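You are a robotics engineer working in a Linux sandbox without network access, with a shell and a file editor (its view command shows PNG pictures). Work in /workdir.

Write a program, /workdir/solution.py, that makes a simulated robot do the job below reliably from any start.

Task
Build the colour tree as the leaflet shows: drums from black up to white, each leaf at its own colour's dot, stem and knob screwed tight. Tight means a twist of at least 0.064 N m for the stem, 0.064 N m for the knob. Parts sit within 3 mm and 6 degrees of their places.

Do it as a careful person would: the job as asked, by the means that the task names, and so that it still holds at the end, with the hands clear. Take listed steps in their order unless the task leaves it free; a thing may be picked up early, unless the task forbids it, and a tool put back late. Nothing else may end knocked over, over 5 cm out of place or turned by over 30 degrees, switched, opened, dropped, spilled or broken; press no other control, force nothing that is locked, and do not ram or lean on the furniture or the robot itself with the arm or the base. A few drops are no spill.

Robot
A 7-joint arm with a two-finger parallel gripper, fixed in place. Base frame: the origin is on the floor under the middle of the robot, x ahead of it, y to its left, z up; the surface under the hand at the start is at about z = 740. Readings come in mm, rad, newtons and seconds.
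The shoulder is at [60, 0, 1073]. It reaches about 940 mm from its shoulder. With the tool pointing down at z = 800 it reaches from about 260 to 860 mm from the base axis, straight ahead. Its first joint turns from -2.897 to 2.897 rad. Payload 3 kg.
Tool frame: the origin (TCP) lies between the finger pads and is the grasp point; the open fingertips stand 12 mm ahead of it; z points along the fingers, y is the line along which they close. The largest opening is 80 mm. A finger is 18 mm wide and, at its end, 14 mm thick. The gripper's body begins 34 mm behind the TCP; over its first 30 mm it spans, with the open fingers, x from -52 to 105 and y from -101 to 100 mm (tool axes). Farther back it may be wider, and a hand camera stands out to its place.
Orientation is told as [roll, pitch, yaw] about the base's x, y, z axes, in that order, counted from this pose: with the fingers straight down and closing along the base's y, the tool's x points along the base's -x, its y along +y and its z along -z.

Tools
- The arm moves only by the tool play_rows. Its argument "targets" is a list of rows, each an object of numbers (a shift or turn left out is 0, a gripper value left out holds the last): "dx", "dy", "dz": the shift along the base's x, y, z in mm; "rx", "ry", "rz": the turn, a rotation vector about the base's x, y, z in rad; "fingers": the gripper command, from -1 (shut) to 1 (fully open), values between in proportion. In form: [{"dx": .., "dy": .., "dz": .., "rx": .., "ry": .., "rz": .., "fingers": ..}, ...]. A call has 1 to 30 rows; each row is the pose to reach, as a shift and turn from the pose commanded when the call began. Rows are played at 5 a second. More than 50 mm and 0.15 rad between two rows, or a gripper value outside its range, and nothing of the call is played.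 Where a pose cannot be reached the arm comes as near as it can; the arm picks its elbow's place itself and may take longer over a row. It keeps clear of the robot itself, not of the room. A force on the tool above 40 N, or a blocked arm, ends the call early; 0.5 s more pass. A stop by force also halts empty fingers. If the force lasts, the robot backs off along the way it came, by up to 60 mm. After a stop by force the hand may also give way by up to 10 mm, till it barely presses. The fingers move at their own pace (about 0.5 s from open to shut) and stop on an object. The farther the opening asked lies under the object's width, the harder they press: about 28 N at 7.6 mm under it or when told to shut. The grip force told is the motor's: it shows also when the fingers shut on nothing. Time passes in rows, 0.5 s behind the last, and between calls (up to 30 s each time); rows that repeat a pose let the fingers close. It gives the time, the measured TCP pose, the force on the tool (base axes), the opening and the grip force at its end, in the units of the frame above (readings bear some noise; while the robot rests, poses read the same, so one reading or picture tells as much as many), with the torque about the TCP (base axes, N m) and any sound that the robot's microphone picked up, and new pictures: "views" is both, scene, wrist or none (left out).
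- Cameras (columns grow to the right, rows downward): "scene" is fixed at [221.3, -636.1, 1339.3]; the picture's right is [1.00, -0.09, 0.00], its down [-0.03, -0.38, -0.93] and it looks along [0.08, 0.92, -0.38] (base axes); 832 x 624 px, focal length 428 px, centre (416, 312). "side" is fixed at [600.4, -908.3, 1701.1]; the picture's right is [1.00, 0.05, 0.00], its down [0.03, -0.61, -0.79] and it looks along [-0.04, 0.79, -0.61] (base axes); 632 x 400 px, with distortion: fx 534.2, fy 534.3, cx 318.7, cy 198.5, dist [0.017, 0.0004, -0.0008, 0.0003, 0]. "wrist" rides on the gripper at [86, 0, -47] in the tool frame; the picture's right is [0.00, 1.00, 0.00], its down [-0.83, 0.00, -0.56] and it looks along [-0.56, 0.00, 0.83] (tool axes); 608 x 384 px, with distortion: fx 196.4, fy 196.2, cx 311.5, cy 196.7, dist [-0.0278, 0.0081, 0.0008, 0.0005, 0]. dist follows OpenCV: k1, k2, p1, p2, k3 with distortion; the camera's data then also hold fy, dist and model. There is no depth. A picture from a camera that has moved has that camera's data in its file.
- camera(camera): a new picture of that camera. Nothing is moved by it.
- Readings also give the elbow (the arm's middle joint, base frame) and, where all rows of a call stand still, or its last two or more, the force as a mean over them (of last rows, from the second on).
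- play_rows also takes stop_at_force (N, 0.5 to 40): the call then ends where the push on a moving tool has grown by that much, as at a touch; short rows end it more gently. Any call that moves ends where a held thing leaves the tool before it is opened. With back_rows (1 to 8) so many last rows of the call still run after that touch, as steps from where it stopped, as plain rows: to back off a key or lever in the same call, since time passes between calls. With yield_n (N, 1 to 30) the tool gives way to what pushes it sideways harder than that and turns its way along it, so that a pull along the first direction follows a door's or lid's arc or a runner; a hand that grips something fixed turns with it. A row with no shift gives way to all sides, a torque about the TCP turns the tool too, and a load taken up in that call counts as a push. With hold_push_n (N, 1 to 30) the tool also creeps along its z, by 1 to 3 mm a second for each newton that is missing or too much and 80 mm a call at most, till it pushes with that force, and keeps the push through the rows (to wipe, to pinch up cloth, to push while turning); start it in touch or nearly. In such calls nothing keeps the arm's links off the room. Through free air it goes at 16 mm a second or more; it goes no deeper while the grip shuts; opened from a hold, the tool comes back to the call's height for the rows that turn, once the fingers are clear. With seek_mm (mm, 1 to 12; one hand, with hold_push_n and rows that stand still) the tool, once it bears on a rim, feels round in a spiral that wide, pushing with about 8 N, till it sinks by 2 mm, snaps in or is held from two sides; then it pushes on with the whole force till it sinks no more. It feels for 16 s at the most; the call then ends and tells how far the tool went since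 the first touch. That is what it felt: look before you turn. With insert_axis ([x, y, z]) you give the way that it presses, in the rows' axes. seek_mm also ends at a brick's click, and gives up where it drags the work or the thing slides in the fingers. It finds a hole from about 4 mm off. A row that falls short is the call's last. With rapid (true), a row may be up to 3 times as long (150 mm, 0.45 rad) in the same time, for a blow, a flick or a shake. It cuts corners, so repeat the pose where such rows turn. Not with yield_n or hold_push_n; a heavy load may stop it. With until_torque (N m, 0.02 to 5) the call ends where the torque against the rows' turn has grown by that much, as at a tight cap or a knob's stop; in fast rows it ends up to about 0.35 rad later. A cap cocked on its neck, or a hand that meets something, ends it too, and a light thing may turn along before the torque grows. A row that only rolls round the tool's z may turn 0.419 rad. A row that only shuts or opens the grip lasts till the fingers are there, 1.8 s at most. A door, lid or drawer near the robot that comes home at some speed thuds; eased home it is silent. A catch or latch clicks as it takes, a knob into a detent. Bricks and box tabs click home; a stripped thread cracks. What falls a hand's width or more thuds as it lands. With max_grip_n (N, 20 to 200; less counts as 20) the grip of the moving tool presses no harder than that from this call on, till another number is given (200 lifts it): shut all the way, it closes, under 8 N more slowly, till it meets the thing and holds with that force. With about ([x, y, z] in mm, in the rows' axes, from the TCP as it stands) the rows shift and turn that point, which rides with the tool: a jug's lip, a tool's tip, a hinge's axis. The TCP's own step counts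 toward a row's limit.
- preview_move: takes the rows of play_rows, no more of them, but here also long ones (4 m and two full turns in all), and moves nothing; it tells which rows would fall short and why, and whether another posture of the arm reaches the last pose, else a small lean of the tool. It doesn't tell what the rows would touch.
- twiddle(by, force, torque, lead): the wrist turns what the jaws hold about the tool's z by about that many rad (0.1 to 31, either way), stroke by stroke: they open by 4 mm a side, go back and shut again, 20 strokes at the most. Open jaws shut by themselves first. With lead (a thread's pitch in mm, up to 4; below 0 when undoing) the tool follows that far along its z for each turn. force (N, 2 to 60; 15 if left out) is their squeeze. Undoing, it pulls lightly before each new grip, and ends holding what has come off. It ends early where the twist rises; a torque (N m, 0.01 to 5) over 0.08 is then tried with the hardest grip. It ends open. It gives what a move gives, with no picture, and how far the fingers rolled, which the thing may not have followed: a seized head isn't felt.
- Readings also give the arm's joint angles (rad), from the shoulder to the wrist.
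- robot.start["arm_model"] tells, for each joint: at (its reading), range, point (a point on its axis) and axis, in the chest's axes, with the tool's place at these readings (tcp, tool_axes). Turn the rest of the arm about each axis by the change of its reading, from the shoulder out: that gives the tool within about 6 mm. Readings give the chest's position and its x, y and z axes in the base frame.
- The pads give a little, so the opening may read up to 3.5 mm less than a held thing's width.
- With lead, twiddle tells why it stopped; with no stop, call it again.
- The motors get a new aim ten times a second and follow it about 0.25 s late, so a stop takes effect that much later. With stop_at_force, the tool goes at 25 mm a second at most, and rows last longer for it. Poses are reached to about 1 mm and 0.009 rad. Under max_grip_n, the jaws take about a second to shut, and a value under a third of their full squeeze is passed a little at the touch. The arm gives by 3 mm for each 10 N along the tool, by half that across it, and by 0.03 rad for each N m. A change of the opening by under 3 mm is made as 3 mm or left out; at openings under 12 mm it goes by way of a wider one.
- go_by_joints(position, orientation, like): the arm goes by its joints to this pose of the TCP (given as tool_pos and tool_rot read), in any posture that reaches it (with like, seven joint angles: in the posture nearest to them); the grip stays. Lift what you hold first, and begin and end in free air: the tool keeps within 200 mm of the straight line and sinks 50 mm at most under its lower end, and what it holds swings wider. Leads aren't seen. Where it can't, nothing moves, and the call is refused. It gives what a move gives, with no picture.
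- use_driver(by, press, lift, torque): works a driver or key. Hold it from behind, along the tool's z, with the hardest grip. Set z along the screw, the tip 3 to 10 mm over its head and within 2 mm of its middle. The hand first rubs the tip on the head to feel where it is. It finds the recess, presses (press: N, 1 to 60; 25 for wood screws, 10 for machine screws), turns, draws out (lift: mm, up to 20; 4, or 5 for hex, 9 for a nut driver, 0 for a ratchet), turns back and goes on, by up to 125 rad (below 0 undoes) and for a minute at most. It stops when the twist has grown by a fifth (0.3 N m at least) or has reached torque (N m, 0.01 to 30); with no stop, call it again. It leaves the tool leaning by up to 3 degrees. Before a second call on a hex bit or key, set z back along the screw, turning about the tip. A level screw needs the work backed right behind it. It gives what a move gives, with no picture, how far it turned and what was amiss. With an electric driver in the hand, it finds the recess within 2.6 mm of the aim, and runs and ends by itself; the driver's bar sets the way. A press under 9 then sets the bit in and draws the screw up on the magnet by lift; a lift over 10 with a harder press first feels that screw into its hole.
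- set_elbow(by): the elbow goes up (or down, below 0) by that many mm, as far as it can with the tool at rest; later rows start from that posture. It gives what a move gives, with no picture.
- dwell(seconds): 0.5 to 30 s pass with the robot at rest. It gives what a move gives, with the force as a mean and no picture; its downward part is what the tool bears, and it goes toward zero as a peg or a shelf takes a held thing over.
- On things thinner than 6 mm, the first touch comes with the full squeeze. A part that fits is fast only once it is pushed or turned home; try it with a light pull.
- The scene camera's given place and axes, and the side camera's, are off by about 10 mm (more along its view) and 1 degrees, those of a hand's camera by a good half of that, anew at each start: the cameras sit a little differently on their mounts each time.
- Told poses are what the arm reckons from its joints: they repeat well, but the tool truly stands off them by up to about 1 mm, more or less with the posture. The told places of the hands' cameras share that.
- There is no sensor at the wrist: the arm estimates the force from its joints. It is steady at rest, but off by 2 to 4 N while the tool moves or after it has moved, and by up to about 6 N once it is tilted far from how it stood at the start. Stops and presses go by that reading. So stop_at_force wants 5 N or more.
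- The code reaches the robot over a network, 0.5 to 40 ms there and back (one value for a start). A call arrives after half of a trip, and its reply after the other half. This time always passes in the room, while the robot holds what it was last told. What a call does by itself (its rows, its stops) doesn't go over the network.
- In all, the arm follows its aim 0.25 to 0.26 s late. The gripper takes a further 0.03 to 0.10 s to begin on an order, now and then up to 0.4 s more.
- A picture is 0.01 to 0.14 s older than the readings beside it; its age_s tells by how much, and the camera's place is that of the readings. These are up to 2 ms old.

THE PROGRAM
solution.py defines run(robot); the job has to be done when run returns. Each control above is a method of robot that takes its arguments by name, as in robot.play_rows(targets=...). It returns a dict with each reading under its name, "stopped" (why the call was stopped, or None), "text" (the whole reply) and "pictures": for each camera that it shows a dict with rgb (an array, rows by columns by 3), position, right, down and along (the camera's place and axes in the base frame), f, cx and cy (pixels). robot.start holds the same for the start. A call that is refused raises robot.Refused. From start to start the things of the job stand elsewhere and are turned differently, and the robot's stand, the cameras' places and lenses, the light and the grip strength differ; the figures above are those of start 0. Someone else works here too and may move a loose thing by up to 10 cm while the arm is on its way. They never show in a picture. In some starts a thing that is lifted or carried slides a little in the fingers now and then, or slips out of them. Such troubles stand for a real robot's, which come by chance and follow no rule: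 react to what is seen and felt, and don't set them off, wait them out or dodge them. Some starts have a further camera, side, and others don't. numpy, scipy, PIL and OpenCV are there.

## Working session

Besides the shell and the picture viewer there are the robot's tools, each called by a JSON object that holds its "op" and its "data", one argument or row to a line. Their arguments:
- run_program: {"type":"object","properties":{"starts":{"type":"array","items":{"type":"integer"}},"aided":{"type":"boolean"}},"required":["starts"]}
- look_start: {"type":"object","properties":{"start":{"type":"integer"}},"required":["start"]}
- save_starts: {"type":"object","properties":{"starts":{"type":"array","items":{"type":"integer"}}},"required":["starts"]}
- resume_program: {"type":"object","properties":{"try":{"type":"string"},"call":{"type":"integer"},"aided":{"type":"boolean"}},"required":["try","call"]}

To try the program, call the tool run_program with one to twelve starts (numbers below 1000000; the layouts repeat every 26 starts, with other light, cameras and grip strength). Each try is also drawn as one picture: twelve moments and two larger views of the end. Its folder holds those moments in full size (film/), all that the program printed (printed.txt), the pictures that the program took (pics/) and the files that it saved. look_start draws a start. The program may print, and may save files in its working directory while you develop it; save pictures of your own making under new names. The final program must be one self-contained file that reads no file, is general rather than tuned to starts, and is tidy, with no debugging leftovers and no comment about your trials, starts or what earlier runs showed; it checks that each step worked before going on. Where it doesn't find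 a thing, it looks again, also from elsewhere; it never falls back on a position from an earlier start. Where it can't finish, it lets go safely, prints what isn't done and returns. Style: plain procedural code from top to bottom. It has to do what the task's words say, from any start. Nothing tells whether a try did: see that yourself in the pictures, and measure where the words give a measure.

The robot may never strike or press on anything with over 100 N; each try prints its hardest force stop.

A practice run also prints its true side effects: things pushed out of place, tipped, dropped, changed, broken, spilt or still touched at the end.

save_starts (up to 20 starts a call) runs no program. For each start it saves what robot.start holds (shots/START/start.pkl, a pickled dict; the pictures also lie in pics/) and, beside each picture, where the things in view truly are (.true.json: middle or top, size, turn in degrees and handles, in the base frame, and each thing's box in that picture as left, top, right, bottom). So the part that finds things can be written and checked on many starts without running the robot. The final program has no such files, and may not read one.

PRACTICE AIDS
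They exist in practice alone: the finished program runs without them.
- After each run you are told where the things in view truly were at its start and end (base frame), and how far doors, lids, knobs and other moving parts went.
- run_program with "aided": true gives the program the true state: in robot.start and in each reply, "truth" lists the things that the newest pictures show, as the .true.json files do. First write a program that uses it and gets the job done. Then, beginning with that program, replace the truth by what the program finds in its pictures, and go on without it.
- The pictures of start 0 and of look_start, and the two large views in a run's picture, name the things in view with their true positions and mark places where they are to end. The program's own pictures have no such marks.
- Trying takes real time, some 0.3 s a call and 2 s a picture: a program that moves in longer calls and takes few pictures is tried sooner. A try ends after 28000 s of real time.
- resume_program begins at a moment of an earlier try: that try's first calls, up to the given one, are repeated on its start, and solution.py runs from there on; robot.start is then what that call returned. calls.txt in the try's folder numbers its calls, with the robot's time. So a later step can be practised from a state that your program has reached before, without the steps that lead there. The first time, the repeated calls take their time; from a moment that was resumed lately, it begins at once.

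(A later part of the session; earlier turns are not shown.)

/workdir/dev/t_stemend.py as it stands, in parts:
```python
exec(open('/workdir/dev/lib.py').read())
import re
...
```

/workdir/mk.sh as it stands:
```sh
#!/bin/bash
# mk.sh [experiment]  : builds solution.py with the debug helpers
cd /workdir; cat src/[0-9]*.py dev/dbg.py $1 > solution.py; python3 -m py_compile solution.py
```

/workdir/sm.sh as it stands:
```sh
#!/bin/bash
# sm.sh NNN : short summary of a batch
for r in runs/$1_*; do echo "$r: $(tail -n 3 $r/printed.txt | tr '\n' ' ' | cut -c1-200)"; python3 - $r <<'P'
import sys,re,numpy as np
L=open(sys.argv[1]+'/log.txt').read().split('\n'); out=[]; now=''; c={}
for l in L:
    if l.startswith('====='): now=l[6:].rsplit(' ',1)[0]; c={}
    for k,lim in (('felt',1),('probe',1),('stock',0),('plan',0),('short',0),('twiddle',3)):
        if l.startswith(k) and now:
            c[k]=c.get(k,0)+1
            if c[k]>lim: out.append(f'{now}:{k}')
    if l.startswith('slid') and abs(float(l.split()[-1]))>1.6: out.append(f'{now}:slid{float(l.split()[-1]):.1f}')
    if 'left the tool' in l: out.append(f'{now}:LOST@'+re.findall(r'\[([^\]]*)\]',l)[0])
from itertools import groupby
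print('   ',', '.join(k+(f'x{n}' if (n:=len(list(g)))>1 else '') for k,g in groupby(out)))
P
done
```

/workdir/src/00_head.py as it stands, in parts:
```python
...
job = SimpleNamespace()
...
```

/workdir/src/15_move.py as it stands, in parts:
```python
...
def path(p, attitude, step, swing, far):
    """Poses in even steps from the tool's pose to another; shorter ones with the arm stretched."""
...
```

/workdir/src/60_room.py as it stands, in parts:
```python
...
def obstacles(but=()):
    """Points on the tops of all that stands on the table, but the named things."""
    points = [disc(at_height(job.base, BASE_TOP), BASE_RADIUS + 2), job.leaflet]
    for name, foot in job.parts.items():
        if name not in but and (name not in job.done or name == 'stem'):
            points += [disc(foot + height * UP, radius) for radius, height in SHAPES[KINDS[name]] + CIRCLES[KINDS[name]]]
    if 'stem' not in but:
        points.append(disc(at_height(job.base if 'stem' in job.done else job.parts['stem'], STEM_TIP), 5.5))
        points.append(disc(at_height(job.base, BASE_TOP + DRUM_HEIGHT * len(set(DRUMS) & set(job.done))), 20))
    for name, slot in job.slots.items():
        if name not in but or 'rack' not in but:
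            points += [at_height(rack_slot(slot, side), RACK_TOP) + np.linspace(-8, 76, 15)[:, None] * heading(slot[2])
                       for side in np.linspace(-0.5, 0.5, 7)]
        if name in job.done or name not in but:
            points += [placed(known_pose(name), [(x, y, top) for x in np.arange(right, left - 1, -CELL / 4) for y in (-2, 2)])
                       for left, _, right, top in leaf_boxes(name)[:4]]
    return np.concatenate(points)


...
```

{"op": "run_program", "data": {
  "starts": [111,112,113,114,104,109],
  "aided": true
}}

```text
start 111: the program ran to its end; ended at 674 s after 288 calls; force stops 0; side effects: none; picture: runs/054_start111/film.png
truly, at the start (base frame, mm): red colour leaf middle [786.0, 225.0, 813.0], turned -138.0 degrees; orange colour leaf middle [438.0, 682.0, 813.0], turned -148.0 degrees; yellow colour leaf middle [836.0, 168.0, 813.0], turned -138.0 degrees; lime colour leaf middle [498.0, 585.0, 813.0], turned -148.0 degrees; green colour leaf middle [418.0, 714.0, 813.0], turned -148.0 degrees; teal colour leaf middle [817.0, 202.0, 813.0], turned -138.0 degrees; light blue colour leaf middle [478.0, 618.0, 813.0], turned -148.0 degrees; dark blue colour leaf middle [862.0, 140.0, 813.0], turned -138.0 degrees; purple colour leaf middle [761.0, 254.0, 813.0], turned -138.0 degrees; pink colour leaf middle [458.0, 650.0, 813.0], turned -148.0 degrees; black drum middle [644.0, 101.0, 752.0], turned 104.0 degrees; dark grey drum middle [407.0, 312.0, 752.0], turned -163.0 degrees; mid grey drum middle [214.0, 617.0, 752.0], turned -115.0 degrees; pale grey drum middle [689.0, 195.0, 752.0], turned 3.0 degrees; white drum middle [388.0, 515.0, 752.0], turned -13.0 degrees; crown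 disc middle [760.0, 70.0, 747.0], turned -162.0 degrees
truly, at the end (base frame, mm): red colour leaf middle [786.0, 225.0, 813.0], turned -138.0 degrees; orange colour leaf middle [438.0, 682.0, 813.0], turned -148.0 degrees; yellow colour leaf middle [836.0, 168.0, 813.0], turned -138.0 degrees; lime colour leaf middle [498.0, 585.0, 813.0], turned -148.0 degrees; green colour leaf middle [418.0, 714.0, 813.0], turned -148.0 degrees; teal colour leaf middle [817.0, 202.0, 813.0], turned -138.0 degrees; light blue colour leaf middle [478.0, 618.0, 813.0], turned -148.0 degrees; dark blue colour leaf middle [862.0, 140.0, 813.0], turned -138.0 degrees; purple colour leaf middle [761.0, 254.0, 813.0], turned -138.0 degrees; pink colour leaf middle [458.0, 650.0, 813.0], turned -148.0 degrees; black drum middle [644.0, 101.0, 752.0], turned 104.0 degrees; dark grey drum middle [407.0, 312.0, 752.0], turned -163.0 degrees; mid grey drum middle [214.0, 617.0, 752.0], turned -115.0 degrees; pale grey drum middle [689.0, 195.0, 752.0], turned 3.0 degrees; white drum middle [388.0, 515.0, 752.0], turned -13.0 degrees; crown disc middle [760.0, 70.0, 747.0], turned -162.0 degrees
OK

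start 112: the program ran to its end; ended at 213 s after 94 calls; force stops 0; side effects: none; picture: runs/054_start112/film.png
truly, at the start (base frame, mm): red colour leaf middle [830.0, 170.0, 813.0], turned -150.0 degrees; orange colour leaf middle [482.0, 554.0, 813.0], turned -132.0 degrees; yellow colour leaf middle [868.0, 105.0, 813.0], turned -150.0 degrees; lime colour leaf middle [567.0, 477.0, 813.0], turned -132.0 degrees; green colour leaf middle [454.0, 579.0, 813.0], turned -132.0 degrees; teal colour leaf middle [857.0, 142.0, 813.0], turned -150.0 degrees; light blue colour leaf middle [539.0, 503.0, 813.0], turned -132.0 degrees; dark blue colour leaf middle [887.0, 72.0, 813.0], turned -150.0 degrees; purple colour leaf middle [811.0, 203.0, 813.0], turned -150.0 degrees; pink colour leaf middle [511.0, 528.0, 813.0], turned -132.0 degrees; black drum middle [731.0, 68.0, 752.0], turned 55.0 degrees; dark grey drum middle [440.0, 300.0, 752.0], turned 58.0 degrees; mid grey drum middle [480.0, 371.0, 752.0], turned 108.0 degrees; pale grey drum middle [604.0, 133.0, 752.0], turned 170.0 degrees; white drum middle [380.0, 465.0, 752.0], turned -73.0 degrees; crown disc middle [801.0, -60.0, 747.0], turned -159.0 degrees
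truly, at the end (base frame, mm): red colour leaf middle [830.0, 170.0, 813.0], turned -150.0 degrees; orange colour leaf middle [482.0, 554.0, 813.0], turned -132.0 degrees; yellow colour leaf middle [868.0, 105.0, 813.0], turned -150.0 degrees; lime colour leaf middle [567.0, 477.0, 813.0], turned -132.0 degrees; green colour leaf middle [454.0, 579.0, 813.0], turned -132.0 degrees; teal colour leaf middle [857.0, 142.0, 813.0], turned -150.0 degrees; light blue colour leaf middle [539.0, 503.0, 813.0], turned -132.0 degrees; dark blue colour leaf middle [887.0, 72.0, 813.0], turned -150.0 degrees; purple colour leaf middle [811.0, 203.0, 813.0], turned -150.0 degrees; pink colour leaf middle [511.0, 528.0, 813.0], turned -132.0 degrees; black drum middle [731.0, 68.0, 752.0], turned 55.0 degrees; dark grey drum middle [440.0, 300.0, 752.0], turned 58.0 degrees; mid grey drum middle [480.0, 371.0, 752.0], turned 108.0 degrees; pale grey drum middle [604.0, 133.0, 752.0], turned 170.0 degrees; white drum middle [380.0, 465.0, 752.0], turned -73.0 degrees; crown disc middle [801.0, -60.0, 747.0], turned -159.0 degrees
FAIL the stem lies where the hand cannot get at it

start 113: the program ran to its end; ended at 669 s after 309 calls; force stops 0; side effects: none; picture: runs/054_start113/film.png
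truly, at the start (base frame, mm): red colour leaf middle [796.0, 224.0, 813.0], turned -114.0 degrees; orange colour leaf middle [474.0, 605.0, 813.0], turned -106.0 degrees; yellow colour leaf middle [866.0, 193.0, 813.0], turned -114.0 degrees; lime colour leaf middle [583.0, 573.0, 813.0], turned -106.0 degrees; green colour leaf middle [437.0, 616.0, 813.0], turned -106.0 degrees; teal colour leaf middle [834.0, 216.0, 813.0], turned -114.0 degrees; light blue colour leaf middle [547.0, 584.0, 813.0], turned -106.0 degrees; dark blue colour leaf middle [900.0, 177.0, 813.0], turned -114.0 degrees; purple colour leaf middle [762.0, 240.0, 813.0], turned -114.0 degrees; pink colour leaf middle [510.0, 594.0, 813.0], turned -106.0 degrees; black drum middle [638.0, 112.0, 752.0], turned -136.0 degrees; dark grey drum middle [463.0, 455.0, 752.0], turned -98.0 degrees; mid grey drum middle [349.0, 442.0, 752.0], turned -98.0 degrees; pale grey drum middle [535.0, 141.0, 752.0], turned -173.0 degrees; white drum middle [426.0, 331.0, 752.0], turned -80.0 degrees; crown disc middle [726.0, 13.0, 747.0], turned -20.0 degrees
truly, at the end (base frame, mm): red colour leaf middle [796.0, 224.0, 813.0], turned -114.0 degrees; orange colour leaf middle [474.0, 605.0, 813.0], turned -106.0 degrees; yellow colour leaf middle [866.0, 193.0, 813.0], turned -114.0 degrees; lime colour leaf middle [583.0, 573.0, 813.0], turned -106.0 degrees; green colour leaf middle [437.0, 616.0, 813.0], turned -106.0 degrees; teal colour leaf middle [834.0, 216.0, 813.0], turned -114.0 degrees; light blue colour leaf middle [547.0, 584.0, 813.0], turned -106.0 degrees; dark blue colour leaf middle [900.0, 177.0, 813.0], turned -114.0 degrees; purple colour leaf middle [762.0, 240.0, 813.0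], turned -114.0 degrees; pink colour leaf middle [510.0, 594.0, 813.0], turned -106.0 degrees; black drum middle [638.0, 112.0, 752.0], turned -136.0 degrees; dark grey drum middle [463.0, 455.0, 752.0], turned -98.0 degrees; mid grey drum middle [349.0, 442.0, 752.0], turned -98.0 degrees; pale grey drum middle [535.0, 141.0, 752.0], turned -173.0 degrees; white drum middle [426.0, 331.0, 752.0], turned -80.0 degrees; crown disc middle [726.0, 13.0, 747.0], turned -20.0 degrees
FAIL the stem could not be picked up

start 114: the program ran to its end; ended at 363 s after 124 calls; force stops 1, the hardest at 40 N; side effects: none; picture: runs/054_start114/film.png
truly, at the start (base frame, mm): red colour leaf middle [670.0, 143.0, 813.0], turned -152.0 degrees; orange colour leaf middle [326.0, 532.0, 813.0], turned -149.0 degrees; yellow colour leaf middle [706.0, 76.0, 813.0], turned -152.0 degrees; lime colour leaf middle [386.0, 435.0, 813.0], turned -149.0 degrees; green colour leaf middle [307.0, 565.0, 813.0], turned -149.0 degrees; teal colour leaf middle [695.0, 113.0, 813.0], turned -152.0 degrees; light blue colour leaf middle [366.0, 468.0, 813.0], turned -149.0 degrees; dark blue colour leaf middle [724.0, 42.0, 813.0], turned -152.0 degrees; purple colour leaf middle [652.0, 176.0, 813.0], turned -152.0 degrees; pink colour leaf middle [346.0, 500.0, 813.0], turned -149.0 degrees; black drum middle [531.0, -28.0, 752.0], turned 43.0 degrees; dark grey drum middle [300.0, 234.0, 752.0], turned -101.0 degrees; mid grey drum middle [237.0, 397.0, 752.0], turned 48.0 degrees; pale grey drum middle [462.0, 16.0, 752.0], turned 70.0 degrees; white drum middle [320.0, 326.0, 752.0], turned -103.0 degrees; crown disc middle [859.0, 30.0, 747.0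], turned -64.0 degrees
truly, at the end (base frame, mm): red colour leaf middle [670.0, 143.0, 813.0], turned -152.0 degrees; orange colour leaf middle [326.0, 532.0, 813.0], turned -149.0 degrees; yellow colour leaf middle [706.0, 76.0, 813.0], turned -152.0 degrees; lime colour leaf middle [386.0, 435.0, 813.0], turned -149.0 degrees; green colour leaf middle [307.0, 565.0, 813.0], turned -149.0 degrees; teal colour leaf middle [695.0, 113.0, 813.0], turned -152.0 degrees; light blue colour leaf middle [366.0, 467.0, 813.0], turned -149.0 degrees; dark blue colour leaf middle [724.0, 42.0, 813.0], turned -152.0 degrees; purple colour leaf middle [652.0, 176.0, 813.0], turned -152.0 degrees; pink colour leaf middle [346.0, 500.0, 813.0], turned -149.0 degrees; black drum middle [531.0, -28.0, 752.0], turned 43.0 degrees; dark grey drum middle [300.0, 234.0, 752.0], turned -101.0 degrees; mid grey drum middle [235.0, 397.0, 752.0], turned 47.0 degrees; pale grey drum middle [462.0, 16.0, 752.0], turned 70.0 degrees; white drum middle [319.0, 325.0, 752.0], turned -103.0 degrees; crown disc middle [859.0, 30.0, 747.0], turned -64.0 degrees
OK

start 104: the program ran to its end; ended at 479 s after 182 calls; force stops 0; side effects: none; picture: runs/054_start104/film.png
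truly, at the start (base frame, mm): red colour leaf middle [773.0, 121.0, 813.0], turned -143.0 degrees; orange colour leaf middle [426.0, 558.0, 813.0], turned -152.0 degrees; yellow colour leaf middle [819.0, 60.0, 813.0], turned -143.0 degrees; lime colour leaf middle [480.0, 458.0, 813.0], turned -152.0 degrees; green colour leaf middle [408.0, 592.0, 813.0], turned -152.0 degrees; teal colour leaf middle [803.0, 95.0, 813.0], turned -143.0 degrees; light blue colour leaf middle [462.0, 491.0, 813.0], turned -152.0 degrees; dark blue colour leaf middle [842.0, 30.0, 813.0], turned -143.0 degrees; purple colour leaf middle [750.0, 151.0, 813.0], turned -143.0 degrees; pink colour leaf middle [444.0, 525.0, 813.0], turned -152.0 degrees; black drum middle [708.0, 22.0, 752.0], turned 30.0 degrees; dark grey drum middle [358.0, 266.0, 752.0], turned 98.0 degrees; mid grey drum middle [198.0, 544.0, 752.0], turned 73.0 degrees; pale grey drum middle [604.0, 108.0, 752.0], turned -38.0 degrees; white drum middle [214.0, 369.0, 752.0], turned -86.0 degrees; crown disc middle [930.0, -105.0, 747.0], turned 153.0 degrees
truly, at the end (base frame, mm): red colour leaf middle [773.0, 121.0, 813.0], turned -143.0 degrees; orange colour leaf middle [426.0, 558.0, 813.0], turned -152.0 degrees; yellow colour leaf middle [819.0, 60.0, 813.0], turned -143.0 degrees; lime colour leaf middle [480.0, 458.0, 813.0], turned -152.0 degrees; green colour leaf middle [408.0, 592.0, 813.0], turned -152.0 degrees; teal colour leaf middle [803.0, 95.0, 813.0], turned -143.0 degrees; light blue colour leaf middle [462.0, 491.0, 813.0], turned -152.0 degrees; dark blue colour leaf middle [842.0, 30.0, 813.0], turned -143.0 degrees; purple colour leaf middle [750.0, 151.0, 813.0], turned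 -143.0 degrees; pink colour leaf middle [444.0, 525.0, 813.0], turned -152.0 degrees; black drum middle [708.0, 22.0, 752.0], turned 30.0 degrees; dark grey drum middle [358.0, 266.0, 752.0], turned 98.0 degrees; mid grey drum middle [198.0, 544.0, 752.0], turned 73.0 degrees; pale grey drum middle [604.0, 108.0, 752.0], turned -38.0 degrees; white drum middle [214.0, 369.0, 752.0], turned -86.0 degrees; crown disc middle [930.0, -105.0, 747.0], turned 153.0 degrees
OK

start 109: the program ran to its end; ended at 348 s after 120 calls; force stops 0; side effects: none; picture: runs/054_start109/film.png
truly, at the start (base frame, mm): red colour leaf middle [731.0, 231.0, 813.0], turned -162.0 degrees; orange colour leaf middle [407.0, 591.0, 813.0], turned -160.0 degrees; yellow colour leaf middle [754.0, 159.0, 813.0], turned -162.0 degrees; lime colour leaf middle [447.0, 484.0, 813.0], turned -160.0 degrees; green colour leaf middle [394.0, 626.0, 813.0], turned -160.0 degrees; teal colour leaf middle [750.0, 197.0, 813.0], turned -162.0 degrees; light blue colour leaf middle [434.0, 520.0, 813.0], turned -160.0 degrees; dark blue colour leaf middle [765.0, 122.0, 813.0], turned -162.0 degrees; purple colour leaf middle [719.0, 267.0, 813.0], turned -162.0 degrees; pink colour leaf middle [421.0, 555.0, 813.0], turned -160.0 degrees; black drum middle [626.0, 60.0, 752.0], turned 68.0 degrees; dark grey drum middle [394.0, 257.0, 752.0], turned -56.0 degrees; mid grey drum middle [185.0, 457.0, 752.0], turned -148.0 degrees; pale grey drum middle [489.0, 159.0, 752.0], turned -176.0 degrees; white drum middle [316.0, 384.0, 752.0], turned -127.0 degrees; crown disc middle [705.0, -39.0, 747.0], turned 4.0 degrees
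truly, at the end (base frame, mm): red colour leaf middle [731.0, 231.0, 813.0], turned -162.0 degrees; orange colour leaf middle [407.0, 591.0, 813.0], turned -160.0 degrees; yellow colour leaf middle [754.0, 159.0, 813.0], turned -162.0 degrees; lime colour leaf middle [447.0, 484.0, 813.0], turned -160.0 degrees; green colour leaf middle [394.0, 626.0, 813.0], turned -160.0 degrees; teal colour leaf middle [750.0, 197.0, 813.0], turned -162.0 degrees; light blue colour leaf middle [434.0, 520.0, 813.0], turned -160.0 degrees; dark blue colour leaf middle [765.0, 122.0, 813.0], turned -162.0 degrees; purple colour leaf middle [719.0, 267.0, 813.0], turned -162.0 degrees; pink colour leaf middle [421.0, 555.0, 813.0], turned -160.0 degrees; black drum middle [626.0, 60.0, 752.0], turned 68.0 degrees; dark grey drum middle [394.0, 257.0, 752.0], turned -56.0 degrees; mid grey drum middle [185.0, 457.0, 752.0], turned -148.0 degrees; pale grey drum middle [489.0, 159.0, 752.0], turned -176.0 degrees; white drum middle [316.0, 384.0, 752.0], turned -127.0 degrees; crown disc middle [705.0, -39.0, 747.0], turned 4.0 degrees
OK
```

```bash
cd /workdir && for r in runs/054*; do echo "== $r $(cat $r/printed.txt)"; grep "^DROP\|^rod\|^stem grip\|^held \[\|^righted\|^felt\|^in hand\|^twiddle\|Error" $r/log.txt | sed 's/time_s.*fingers rolled/rolled/; s/^rod \[[^]]*\]/rod/; s/\(in hand stem \[[^]]*\]\) \[[^]]*\]/\1/; s/\(felt stem [^[]*\).*/\1/' | cut -c1-110 | tail -n +2 | head -16; done
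```

```text
== runs/054_start104 OK
rod [248.248 417.978 755.49   -1.445  -0.65   -0.183] [0.912] [0.615]
stem grip 5 [293.547 438.349 761.239] [0.423 0.5   0.   ] [0.906 0.407 0.115]
held [105.197  -0.     74.864] -0.956 11.3 [-0.147  0.451  0.561]
rod [268.087 507.542 748.122  -1.271  -0.721   0.014] [0.955] [0.614]
stem grip 5 [224.597 482.876 748.594] [-2.626  0.8    0.   ] [-0.87  -0.493  0.009]
held [83.64   0.    97.556] -0.761 11.1 [0.403 0.824 7.006]
righted [  0.532   0.    132.3  ]
in hand stem [  3.134   0.879 132.397] 0.371
felt stem 0 763.661 
in hand stem [  4.788   0.469 132.368] 0.408
felt stem 0 756.748 
twiddle | rolled: 18.5; strokes: 7
twiddle | rolled: 6.37; strokes: 5; stopped: the twist at the wrist rose to the torque asked for
== runs/054_start109 OK
rod [137.022 535.632 748.861   0.993  -0.875   0.015] [0.949] [0.638]
stem grip 5 [ 99.507 568.682 748.305] [2.419 0.9   0.   ] [-0.75   0.661 -0.011]
held [ 75.979   0.    103.29 ] -0.682 11.2 [ 0.793 -0.382  5.995]
righted [  0.361   0.    131.3  ]
in hand stem [  0.354   0.361 131.399] 0.423
felt stem 0 756.201 
twiddle | rolled: 18.5; strokes: 7
twiddle | rolled: 6.196; strokes: 5; stopped: the twist at the wrist rose to the torque asked for
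== runs/054_start111 OK
rod [478.711 494.817 748.376   0.571   1.428   0.008] [0.957] [0.604]
stem grip 5 [460.14  448.395 748.118] [-1.951  0.7    0.   ] [-0.371 -0.928 -0.005]
held [94.838 -0.    87.748] -0.876 11.2 [ 0.56  -0.295  6.682]
righted [  1.427   0.    132.7  ]
in hand stem [  3.184   0.559 132.599] 0.312
felt stem 0 763.765 
in hand stem [  3.61    1.264 132.587] 0.305
felt stem 0 763.364 
in hand stem [  9.48   -0.605 132.421] 0.348
felt stem 0 762.642 
in hand stem [ 11.548   0.066 131.014] 0.38
felt stem 0 763.78 
in hand stem [ 13.022   0.498 130.879] 0.343
felt stem 0 763.275 
in hand stem [ 11.343  -1.188 131.042] 0.415
felt stem 0 763.166 
== runs/054_start112 FAIL the stem lies where the hand cannot get at it
rod [603.096 430.645 749.507   1.233  -0.071  -0.014] [0.856] [0.58]
stem grip -6.375 [653.01  427.773 748.928] [-0.057  0.2    0.   ] [ 0.998 -0.057 -0.012]
== runs/054_start113 FAIL the stem could not be picked up
rod [315.314 512.824 748.063   1.075  -0.363  -0.011] [0.961] [0.588]
stem grip 5 [267.947 528.829 748.534] [2.816 0.9   0.   ] [-0.947  0.32   0.009]
held [ 59.306   0.    117.427] -0.661 0.0 [-0.047 -0.429 25.066]
rod [315.631 513.387 747.691   1.618  -0.526  -0.016] [0.961] [0.582]
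stem grip 5 [268.084 528.849 748.148] [2.827 0.9   0.   ] [-0.951  0.309  0.009]
held [ 58.736   0.    117.805] -0.662 0.0 [ 0.016 -0.349 25.652]
rod [315.652 513.271 747.12   -1.479   0.492   0.012] [0.961] [0.584]
stem grip 4.743 [261.568 531.264 747.566] [2.82 0.9  0.  ] [-0.949  0.316  0.008]
held [ 62.914   0.    123.416] -0.663 0.0 [ 0.532  1.036 26.234]
rod [315.815 513.326 748.299   1.097  -0.361  -0.006] [0.961] [0.577]
stem grip 5 [268.32  528.951 748.56 ] [2.824 0.9   0.   ] [-0.95   0.313  0.005]
held [ 59.987   0.    117.536] -0.666 0.0 [-0.32   0.349 25.14 ]
rod [315.231 513.354 747.928   1.458  -0.486  -0.006] [0.961] [0.589]
stem grip 5 [267.801 529.177 748.13 ] [2.82 0.9  0.  ] [-0.949  0.316  0.004]
held [ 59.636   0.    116.917] -0.667 0.0 [ 0.199 -0.577 25.57 ]
== runs/054_start114 OK
rod [257.669 375.616 748.194   0.186   1.357  -0.02 ] [0.934] [0.543]
stem grip 5 [250.885 326.084 748.927] [-1.707  0.9    0.   ] [-0.136 -0.991  0.015]
held [ 73.629  -0.    106.219] -0.656 11.2 [ 0.515 -0.084  6.073]
righted [ -0.134   0.    131.5  ]
in hand stem [  1.485   0.58  131.208] 0.429
felt stem 0 756.484 
twiddle | rolled: 21.118; strokes: 8
twiddle | rolled: 3.927; strokes: 4; stopped: the twist at the wrist rose to the torque asked for
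```

```bash
cd /workdir && python3 - <<'EOF'
import sys; sys.path.insert(0,'/workdir/dev'); from ed import *
sub('src/60_room.py',"if name not in but and (name not in job.done or name == 'stem'):","if name == 'stem' or name not in (*but, *job.done):")
EOF
grep "^stock" runs/054_start113/log.txt | head -1 | grep -o "'stem': array([^)]*)"; grep "^felt\|^in hand\|^twiddle\|^slid\|^rod\|^right" runs/054_start111/log.txt | sed 's/time_s.*fingers rolled/rolled/; s/^rod \[[^]]*\]/rod/; s/\(in hand stem \[[^]]*\]\) \[[^]]*\]/\1/; s/\(felt stem [^[]*\).*/\1/' | cut -c1-110 | tail -n +14 | paste - - | head -40; grep calibration runs/054_start111/log.txt
```

```text
'stem': array([285.42884705, 559.19612168, 740.        ])
felt stem 0 763.275 	in hand stem [ 11.343  -1.188 131.042] 0.415
felt stem 0 763.166 	slid stem -0.334
in hand stem [ 12.086   0.106 130.641] 0.381	felt stem 1.5 763.501 
in hand stem [ 13.606  -0.008 130.503] 0.338	felt stem 1.5 762.89 
in hand stem [ 13.651  -0.501 130.498] 0.369	felt stem 1.5 762.791 
slid stem -0.809	in hand stem [ 16.971   0.569 129.352] 0.343
felt stem -1.5 763.74 	in hand stem [ 16.602   0.346 129.399] 0.345
felt stem -1.5 763.542 	in hand stem [ 19.488  -0.618 129.038] 0.328
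felt stem -1.5 762.897 	slid stem -1.301
in hand stem [ 23.775   0.509 127.075] 0.323	felt stem 3 764.119 
in hand stem [ 25.385   0.761 126.781] 0.346	felt stem 3 763.302 
in hand stem [ 26.924  -0.504 126.476] 0.402	felt stem 3 762.992 
slid stem -0.809	in hand stem [ 29.996  -0.15  125.001] 0.329
felt stem -3 763.951 	in hand stem [ 32.53    0.05  124.389] 0.367
felt stem -3 763.529 	in hand stem [ 33.063   0.134 124.249] 0.34
felt stem -3 763.129 	rod [342.538 604.247 757.328   0.718   1.316  -0.227] [0.891] [0.559]
righted [  5.523   0.    126.2  ]	slid stem -0.188
in hand stem [  7.916   0.634 126.015] 0.369	felt stem 0 756.042 
twiddle | rolled: 18.326; strokes: 7	twiddle | rolled: 6.353; strokes: 5; stopped: the twist at the wrist rose to the torque asked for
calibration [592.348 382.533   0.157  -0.061   1.209  -3.688   0.002  -0.003  -0.001   0.216] 0.064 [10, 10, 10, 10, 10, 10]
```

```bash
cd /workdir && ./mk.sh "" && cp -r src dev/src_bak8
```

```text
(no output)
```

{"op": "run_program", "data": {
  "starts": [117,118,119,120,121,122,123,124],
  "aided": true
}}

```text
start 117: the program ran to its end; ended at 1276 s after 622 calls; force stops 0; side effects: none; picture: runs/055_start117/film.png
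truly, at the start (base frame, mm): red colour leaf middle [612.0, 340.0, 813.0], turned -123.0 degrees; orange colour leaf middle [235.0, 713.0, 813.0], turned -126.0 degrees; yellow colour leaf middle [676.0, 298.0, 813.0], turned -123.0 degrees; lime colour leaf middle [328.0, 646.0, 813.0], turned -126.0 degrees; green colour leaf middle [204.0, 735.0, 813.0], turned -126.0 degrees; teal colour leaf middle [649.0, 326.0, 813.0], turned -123.0 degrees; light blue colour leaf middle [297.0, 668.0, 813.0], turned -126.0 degrees; dark blue colour leaf middle [708.0, 277.0, 813.0], turned -123.0 degrees; purple colour leaf middle [581.0, 361.0, 813.0], turned -123.0 degrees; pink colour leaf middle [266.0, 691.0, 813.0], turned -126.0 degrees; black drum middle [464.0, 180.0, 752.0], turned -25.0 degrees; dark grey drum middle [207.0, 387.0, 752.0], turned 102.0 degrees; mid grey drum middle [111.0, 694.0, 752.0], turned 12.0 degrees; pale grey drum middle [464.0, 284.0, 752.0], turned -180.0 degrees; white drum middle [115.0, 474.0, 752.0], turned 101.0 degrees; crown disc middle [536.0, 110.0, 747.0], turned -123.0 degrees
truly, at the end (base frame, mm): red colour leaf middle [336.0, 405.0, 817.0], turned -134.0 degrees; orange colour leaf middle [371.0, 387.0, 817.0], turned -98.0 degrees; yellow colour leaf middle [411.0, 394.0, 817.0], turned -62.0 degrees; lime colour leaf middle [439.0, 423.0, 817.0], turned -26.0 degrees; green colour leaf middle [444.0, 462.0, 817.0], turned 10.0 degrees; teal colour leaf middle [420.0, 492.0, 817.0], turned 46.0 degrees; light blue colour leaf middle [390.0, 516.0, 817.0], turned 82.0 degrees; dark blue colour leaf middle [350.0, 509.0, 817.0], turned 118.0 degrees; purple colour leaf middle [322.0, 480.0, 817.0], turned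 154.0 degrees; pink colour leaf middle [317.0, 441.0, 817.0], turned -170.0 degrees; black drum middle [380.0, 451.0, 776.0], turned 1.0 degrees; dark grey drum middle [381.0, 452.0, 800.0], turned 87.0 degrees; mid grey drum middle [381.0, 452.0, 824.0], turned -56.0 degrees; pale grey drum middle [381.0, 451.0, 848.0], turned -160.0 degrees; white drum middle [381.0, 451.0, 871.0], turned 72.0 degrees; crown disc middle [381.0, 452.0, 890.0], turned -80.0 degrees
The colour tree is built.

start 118: the program ran to its end; ended at 1203 s after 583 calls; force stops 0; side effects: none; picture: runs/055_start118/film.png
truly, at the start (base frame, mm): red colour leaf middle [765.0, 102.0, 813.0], turned -166.0 degrees; orange colour leaf middle [316.0, 432.0, 813.0], turned -108.0 degrees; yellow colour leaf middle [783.0, 28.0, 813.0], turned -166.0 degrees; lime colour leaf middle [424.0, 396.0, 813.0], turned -108.0 degrees; green colour leaf middle [280.0, 444.0, 813.0], turned -108.0 degrees; teal colour leaf middle [782.0, 67.0, 813.0], turned -166.0 degrees; light blue colour leaf middle [388.0, 408.0, 813.0], turned -108.0 degrees; dark blue colour leaf middle [792.0, -9.0, 813.0], turned -166.0 degrees; purple colour leaf middle [756.0, 139.0, 813.0], turned -166.0 degrees; pink colour leaf middle [352.0, 420.0, 813.0], turned -108.0 degrees; black drum middle [565.0, -49.0, 752.0], turned 136.0 degrees; dark grey drum middle [335.0, 257.0, 752.0], turned -37.0 degrees; mid grey drum middle [162.0, 424.0, 752.0], turned 113.0 degrees; pale grey drum middle [607.0, 46.0, 752.0], turned 142.0 degrees; white drum middle [252.0, 314.0, 752.0], turned 23.0 degrees; crown disc middle [675.0, -135.0, 747.0], turned 82.0 degrees
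truly, at the end (base frame, mm): red colour leaf middle [477.0, 195.0, 817.0], turned -135.0 degrees; orange colour leaf middle [513.0, 176.0, 817.0], turned -99.0 degrees; yellow colour leaf middle [553.0, 182.0, 817.0], turned -63.0 degrees; lime colour leaf middle [581.0, 210.0, 817.0], turned -27.0 degrees; green colour leaf middle [587.0, 250.0, 817.0], turned 9.0 degrees; teal colour leaf middle [563.0, 280.0, 817.0], turned 45.0 degrees; light blue colour leaf middle [533.0, 304.0, 817.0], turned 81.0 degrees; dark blue colour leaf middle [494.0, 298.0, 817.0], turned 117.0 degrees; purple colour leaf middle [466.0, 270.0, 817.0], turned 153.0 degrees; pink colour leaf middle [459.0, 230.0, 817.0], turned -171.0 degrees; black drum middle [523.0, 240.0, 776.0], turned 169.0 degrees; dark grey drum middle [523.0, 240.0, 800.0], turned -53.0 degrees; mid grey drum middle [523.0, 240.0, 824.0], turned 50.0 degrees; pale grey drum middle [523.0, 240.0, 848.0], turned 165.0 degrees; white drum middle [523.0, 240.0, 871.0], turned -8.0 degrees; crown disc middle [523.0, 240.0, 890.0], turned 122.0 degrees
The colour tree is built.

start 119: the program ran to its end; ended at 1222 s after 619 calls; force stops 0; side effects: none; picture: runs/055_start119/film.png
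truly, at the start (base frame, mm): red colour leaf middle [789.0, 166.0, 813.0], turned -150.0 degrees; orange colour leaf middle [406.0, 519.0, 813.0], turned -142.0 degrees; yellow colour leaf middle [827.0, 100.0, 813.0], turned -150.0 degrees; lime colour leaf middle [477.0, 430.0, 813.0], turned -142.0 degrees; green colour leaf middle [383.0, 549.0, 813.0], turned -142.0 degrees; teal colour leaf middle [816.0, 137.0, 813.0], turned -150.0 degrees; light blue colour leaf middle [453.0, 460.0, 813.0], turned -142.0 degrees; dark blue colour leaf middle [846.0, 67.0, 813.0], turned -150.0 degrees; purple colour leaf middle [770.0, 198.0, 813.0], turned -150.0 degrees; pink colour leaf middle [430.0, 490.0, 813.0], turned -142.0 degrees; black drum middle [631.0, -23.0, 752.0], turned 20.0 degrees; dark grey drum middle [382.0, 318.0, 752.0], turned 127.0 degrees; mid grey drum middle [315.0, 448.0, 752.0], turned -139.0 degrees; pale grey drum middle [425.0, 153.0, 752.0], turned -11.0 degrees; white drum middle [291.0, 324.0, 752.0], turned 72.0 degrees; crown disc middle [716.0, -168.0, 747.0], turned 21.0 degrees
truly, at the end (base frame, mm): red colour leaf middle [511.0, 228.0, 817.0], turned -134.0 degrees; orange colour leaf middle [547.0, 210.0, 817.0], turned -98.0 degrees; yellow colour leaf middle [587.0, 217.0, 817.0], turned -62.0 degrees; lime colour leaf middle [615.0, 246.0, 817.0], turned -26.0 degrees; green colour leaf middle [619.0, 286.0, 817.0], turned 10.0 degrees; teal colour leaf middle [594.0, 315.0, 817.0], turned 46.0 degrees; light blue colour leaf middle [564.0, 339.0, 817.0], turned 83.0 degrees; dark blue colour leaf middle [525.0, 331.0, 817.0], turned 119.0 degrees; purple colour leaf middle [498.0, 302.0, 817.0], turned 154.0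 degrees; pink colour leaf middle [492.0, 263.0, 817.0], turned -169.0 degrees; black drum middle [556.0, 275.0, 776.0], turned 50.0 degrees; dark grey drum middle [556.0, 275.0, 800.0], turned 111.0 degrees; mid grey drum middle [556.0, 275.0, 824.0], turned -141.0 degrees; pale grey drum middle [556.0, 275.0, 848.0], turned -6.0 degrees; white drum middle [556.0, 275.0, 871.0], turned 45.0 degrees; crown disc middle [556.0, 275.0, 890.0], turned 63.0 degrees
The colour tree is built.

start 120: the program ran to its end; ended at 1166 s after 557 calls; force stops 0; side effects: none; picture: runs/055_start120/film.png
truly, at the start (base frame, mm): red colour leaf middle [624.0, 195.0, 813.0], turned -131.0 degrees; orange colour leaf middle [328.0, 628.0, 813.0], turned -140.0 degrees; yellow colour leaf middle [682.0, 145.0, 813.0], turned -131.0 degrees; lime colour leaf middle [401.0, 541.0, 813.0], turned -140.0 degrees; green colour leaf middle [303.0, 657.0, 813.0], turned -140.0 degrees; teal colour leaf middle [659.0, 176.0, 813.0], turned -131.0 degrees; light blue colour leaf middle [377.0, 570.0, 813.0], turned -140.0 degrees; dark blue colour leaf middle [711.0, 120.0, 813.0], turned -131.0 degrees; purple colour leaf middle [595.0, 219.0, 813.0], turned -131.0 degrees; pink colour leaf middle [352.0, 599.0, 813.0], turned -140.0 degrees; black drum middle [542.0, 107.0, 752.0], turned 50.0 degrees; dark grey drum middle [239.0, 328.0, 752.0], turned -173.0 degrees; mid grey drum middle [251.0, 422.0, 752.0], turned -176.0 degrees; pale grey drum middle [480.0, 80.0, 752.0], turned 137.0 degrees; white drum middle [151.0, 415.0, 752.0], turned 78.0 degrees; crown disc middle [382.0, 188.0, 747.0], turned -157.0 degrees
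truly, at the end (base frame, mm): red colour leaf middle [440.0, 297.0, 817.0], turned -134.0 degrees; orange colour leaf middle [476.0, 280.0, 817.0], turned -98.0 degrees; yellow colour leaf middle [515.0, 288.0, 817.0], turned -62.0 degrees; lime colour leaf middle [544.0, 315.0, 817.0], turned -26.0 degrees; green colour leaf middle [550.0, 355.0, 817.0], turned 10.0 degrees; teal colour leaf middle [524.0, 384.0, 817.0], turned 46.0 degrees; light blue colour leaf middle [494.0, 408.0, 817.0], turned 82.0 degrees; dark blue colour leaf middle [456.0, 401.0, 817.0], turned 118.0 degrees; purple colour leaf middle [428.0, 372.0, 817.0], turned 154.0 degrees; pink colour leaf middle [422.0, 333.0, 817.0], turned -170.0 degrees; black drum middle [485.0, 345.0, 776.0], turned 76.0 degrees; dark grey drum middle [486.0, 344.0, 800.0], turned 164.0 degrees; mid grey drum middle [486.0, 344.0, 824.0], turned 157.0 degrees; pale grey drum middle [486.0, 344.0, 848.0], turned 168.0 degrees; white drum middle [486.0, 344.0, 871.0], turned 38.0 degrees; crown disc middle [485.0, 344.0, 890.0], turned -156.0 degrees
The colour tree is built.

start 121: the program ran to its end; ended at 1950 s after 928 calls; force stops 0; side effects: none; picture: runs/055_start121/film.png
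truly, at the start (base frame, mm): red colour leaf middle [809.0, 52.0, 813.0], turned -105.0 degrees; orange colour leaf middle [410.0, 376.0, 813.0], turned -139.0 degrees; yellow colour leaf middle [882.0, 32.0, 813.0], turned -105.0 degrees; lime colour leaf middle [485.0, 291.0, 813.0], turned -139.0 degrees; green colour leaf middle [385.0, 405.0, 813.0], turned -139.0 degrees; teal colour leaf middle [848.0, 50.0, 813.0], turned -105.0 degrees; light blue colour leaf middle [460.0, 319.0, 813.0], turned -139.0 degrees; dark blue colour leaf middle [919.0, 22.0, 813.0], turned -105.0 degrees; purple colour leaf middle [772.0, 62.0, 813.0], turned -105.0 degrees; pink colour leaf middle [435.0, 348.0, 813.0], turned -139.0 degrees; black drum middle [621.0, -144.0, 752.0], turned 5.0 degrees; dark grey drum middle [410.0, 132.0, 752.0], turned -177.0 degrees; mid grey drum middle [215.0, 408.0, 752.0], turned 110.0 degrees; pale grey drum middle [558.0, -35.0, 752.0], turned 66.0 degrees; white drum middle [371.0, 220.0, 752.0], turned -102.0 degrees; crown disc middle [690.0, -35.0, 747.0], turned 126.0 degrees
truly, at the end (base frame, mm): red colour leaf middle [548.0, 123.0, 817.0], turned -135.0 degrees; orange colour leaf middle [584.0, 105.0, 817.0], turned -99.0 degrees; yellow colour leaf middle [623.0, 111.0, 817.0], turned -63.0 degrees; lime colour leaf middle [652.0, 140.0, 817.0], turned -27.0 degrees; green colour leaf middle [658.0, 180.0, 817.0], turned 9.0 degrees; teal colour leaf middle [634.0, 210.0, 817.0], turned 45.0 degrees; light blue colour leaf middle [604.0, 233.0, 817.0], turned 81.0 degrees; dark blue colour leaf middle [564.0, 227.0, 817.0], turned 117.0 degrees; purple colour leaf middle [535.0, 199.0, 817.0], turned 153.0 degrees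; pink colour leaf middle [530.0, 160.0, 817.0], turned -171.0 degrees; black drum middle [594.0, 170.0, 776.0], turned 37.0 degrees; dark grey drum middle [594.0, 169.0, 800.0], turned 180.0 degrees; mid grey drum middle [594.0, 169.0, 824.0], turned 59.0 degrees; pale grey drum middle [594.0, 169.0, 848.0], turned 87.0 degrees; white drum middle [594.0, 169.0, 871.0], turned -119.0 degrees; crown disc middle [594.0, 169.0, 890.0], turned 157.0 degrees
The colour tree is built.

start 122: the program ran to its end; ended at 1182 s after 571 calls; force stops 0; side effects: none; picture: runs/055_start122/film.png
truly, at the start (base frame, mm): red colour leaf middle [734.0, 78.0, 813.0], turned -141.0 degrees; orange colour leaf middle [451.0, 506.0, 813.0], turned -139.0 degrees; yellow colour leaf middle [782.0, 20.0, 813.0], turned -141.0 degrees; lime colour leaf middle [526.0, 420.0, 813.0], turned -139.0 degrees; green colour leaf middle [426.0, 534.0, 813.0], turned -139.0 degrees; teal colour leaf middle [765.0, 54.0, 813.0], turned -141.0 degrees; light blue colour leaf middle [501.0, 449.0, 813.0], turned -139.0 degrees; dark blue colour leaf middle [807.0, -10.0, 813.0], turned -141.0 degrees; purple colour leaf middle [710.0, 108.0, 813.0], turned -141.0 degrees; pink colour leaf middle [476.0, 477.0, 813.0], turned -139.0 degrees; black drum middle [634.0, -22.0, 752.0], turned -178.0 degrees; dark grey drum middle [437.0, 184.0, 752.0], turned 38.0 degrees; mid grey drum middle [352.0, 388.0, 752.0], turned -153.0 degrees; pale grey drum middle [557.0, 20.0, 752.0], turned 19.0 degrees; white drum middle [426.0, 331.0, 752.0], turned -78.0 degrees; crown disc middle [719.0, -106.0, 747.0], turned 27.0 degrees
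truly, at the end (base frame, mm): red colour leaf middle [548.0, 194.0, 817.0], turned -135.0 degrees; orange colour leaf middle [583.0, 176.0, 817.0], turned -99.0 degrees; yellow colour leaf middle [622.0, 182.0, 817.0], turned -63.0 degrees; lime colour leaf middle [651.0, 210.0, 817.0], turned -27.0 degrees; green colour leaf middle [658.0, 250.0, 817.0], turned 9.0 degrees; teal colour leaf middle [633.0, 279.0, 817.0], turned 45.0 degrees; light blue colour leaf middle [603.0, 304.0, 817.0], turned 81.0 degrees; dark blue colour leaf middle [564.0, 298.0, 817.0], turned 117.0 degrees; purple colour leaf middle [536.0, 269.0, 817.0], turned 153.0 degrees; pink colour leaf middle [529.0, 229.0, 817.0], turned -171.0 degrees; black drum middle [593.0, 240.0, 776.0], turned -153.0 degrees; dark grey drum middle [593.0, 239.0, 800.0], turned 37.0 degrees; mid grey drum middle [593.0, 239.0, 824.0], turned 179.0 degrees; pale grey drum middle [593.0, 239.0, 848.0], turned 41.0 degrees; white drum middle [593.0, 240.0, 871.0], turned -96.0 degrees; crown disc middle [593.0, 239.0, 890.0], turned 60.0 degrees
The colour tree is built.

start 123: the program ran to its end; ended at 1340 s after 682 calls; force stops 0; side effects: none; picture: runs/055_start123/film.png
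truly, at the start (base frame, mm): red colour leaf middle [810.0, 177.0, 813.0], turned -96.0 degrees; orange colour leaf middle [467.0, 566.0, 813.0], turned -120.0 degrees; yellow colour leaf middle [885.0, 170.0, 813.0], turned -95.0 degrees; lime colour leaf middle [565.0, 508.0, 813.0], turned -120.0 degrees; green colour leaf middle [434.0, 585.0, 813.0], turned -120.0 degrees; teal colour leaf middle [848.0, 182.0, 813.0], turned -96.0 degrees; light blue colour leaf middle [532.0, 528.0, 813.0], turned -120.0 degrees; dark blue colour leaf middle [923.0, 166.0, 813.0], turned -96.0 degrees; purple colour leaf middle [772.0, 181.0, 813.0], turned -96.0 degrees; pink colour leaf middle [499.0, 547.0, 813.0], turned -120.0 degrees; black drum middle [770.0, -3.0, 752.0], turned -149.0 degrees; dark grey drum middle [386.0, 285.0, 752.0], turned 155.0 degrees; mid grey drum middle [356.0, 424.0, 752.0], turned 19.0 degrees; pale grey drum middle [686.0, 103.0, 752.0], turned -172.0 degrees; white drum middle [472.0, 347.0, 752.0], turned 62.0 degrees; crown disc middle [873.0, -16.0, 747.0], turned -143.0 degrees
truly, at the end (base frame, mm): red colour leaf middle [584.0, 230.0, 817.0], turned -134.0 degrees; orange colour leaf middle [619.0, 211.0, 817.0], turned -98.0 degrees; yellow colour leaf middle [659.0, 218.0, 817.0], turned -62.0 degrees; lime colour leaf middle [687.0, 246.0, 817.0], turned -26.0 degrees; green colour leaf middle [693.0, 287.0, 817.0], turned 10.0 degrees; teal colour leaf middle [668.0, 316.0, 817.0], turned 46.0 degrees; light blue colour leaf middle [638.0, 339.0, 817.0], turned 82.0 degrees; dark blue colour leaf middle [598.0, 333.0, 817.0], turned 118.0 degrees; purple colour leaf middle [570.0, 305.0, 817.0], turned 154.0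 degrees; pink colour leaf middle [564.0, 265.0, 817.0], turned -170.0 degrees; black drum middle [629.0, 276.0, 776.0], turned -123.0 degrees; dark grey drum middle [628.0, 276.0, 800.0], turned 139.0 degrees; mid grey drum middle [628.0, 275.0, 824.0], turned -12.0 degrees; pale grey drum middle [628.0, 275.0, 848.0], turned -156.0 degrees; white drum middle [629.0, 276.0, 871.0], turned 48.0 degrees; crown disc middle [628.0, 275.0, 890.0], turned -117.0 degrees
The colour tree is built.

start 124: the program ran to its end; ended at 1316 s after 657 calls; force stops 0; side effects: none; picture: runs/055_start124/film.png
truly, at the start (base frame, mm): red colour leaf middle [833.0, 143.0, 813.0], turned -126.0 degrees; orange colour leaf middle [485.0, 470.0, 813.0], turned -167.0 degrees; yellow colour leaf middle [894.0, 98.0, 813.0], turned -126.0 degrees; lime colour leaf middle [511.0, 359.0, 813.0], turned -167.0 degrees; green colour leaf middle [477.0, 507.0, 813.0], turned -167.0 degrees; teal colour leaf middle [869.0, 127.0, 813.0], turned -126.0 degrees; light blue colour leaf middle [502.0, 396.0, 813.0], turned -167.0 degrees; dark blue colour leaf middle [925.0, 76.0, 813.0], turned -126.0 degrees; purple colour leaf middle [802.0, 165.0, 813.0], turned -126.0 degrees; pink colour leaf middle [494.0, 433.0, 813.0], turned -167.0 degrees; black drum middle [720.0, 24.0, 752.0], turned -7.0 degrees; dark grey drum middle [515.0, 82.0, 752.0], turned 115.0 degrees; mid grey drum middle [342.0, 374.0, 752.0], turned 33.0 degrees; pale grey drum middle [611.0, 4.0, 752.0], turned 62.0 degrees; white drum middle [457.0, 269.0, 752.0], turned -97.0 degrees; crown disc middle [829.0, -80.0, 747.0], turned -147.0 degrees
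truly, at the end (base frame, mm): red colour leaf middle [583.0, 159.0, 817.0], turned -135.0 degrees; orange colour leaf middle [618.0, 141.0, 817.0], turned -99.0 degrees; yellow colour leaf middle [658.0, 147.0, 817.0], turned -63.0 degrees; lime colour leaf middle [687.0, 176.0, 817.0], turned -27.0 degrees; green colour leaf middle [693.0, 215.0, 817.0], turned 9.0 degrees; teal colour leaf middle [669.0, 245.0, 817.0], turned 45.0 degrees; light blue colour leaf middle [639.0, 269.0, 817.0], turned 81.0 degrees; dark blue colour leaf middle [599.0, 263.0, 817.0], turned 117.0 degrees; purple colour leaf middle [571.0, 235.0, 817.0], turned 153.0 degrees; pink colour leaf middle [565.0, 195.0, 817.0], turned -171.0 degrees; black drum middle [628.0, 205.0, 776.0], turned 9.0 degrees; dark grey drum middle [628.0, 205.0, 800.0], turned 124.0 degrees; mid grey drum middle [629.0, 205.0, 824.0], turned 0.0 degrees; pale grey drum middle [629.0, 205.0, 848.0], turned 81.0 degrees; white drum middle [628.0, 206.0, 871.0], turned -111.0 degrees; crown disc middle [629.0, 206.0, 890.0], turned -121.0 degrees
The colour tree is built.
```

```bash
cd /workdir && ./sm.sh 055
```

```text
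runs/055_start117: The colour tree is built. 
    crown:LOST@444.2 313.6 965.1, crown:stock
runs/055_start118: The colour tree is built. 
    mid grey drum:felt
runs/055_start119: The colour tree is built. 
    dark blue:plan
runs/055_start120: The colour tree is built. 
    black drum:felt, pale grey drum:felt, knob:slid5.1, knob:felt
runs/055_start121: The colour tree is built. 
    stem:slid18.7, stem:feltx7, teal:plan, pink:slid22.3, red:plan, knob:LOST@ 843.3 -191.3  954.7, knob:stockx3
runs/055_start122: The colour tree is built. 
    
runs/055_start123: The colour tree is built. 
    mid grey drum:slid16.7, pale grey drum:felt, teal:plan, red:plan, red:slid14.9
runs/055_start124: The colour tree is built. 
    teal:plan, red:plan
```

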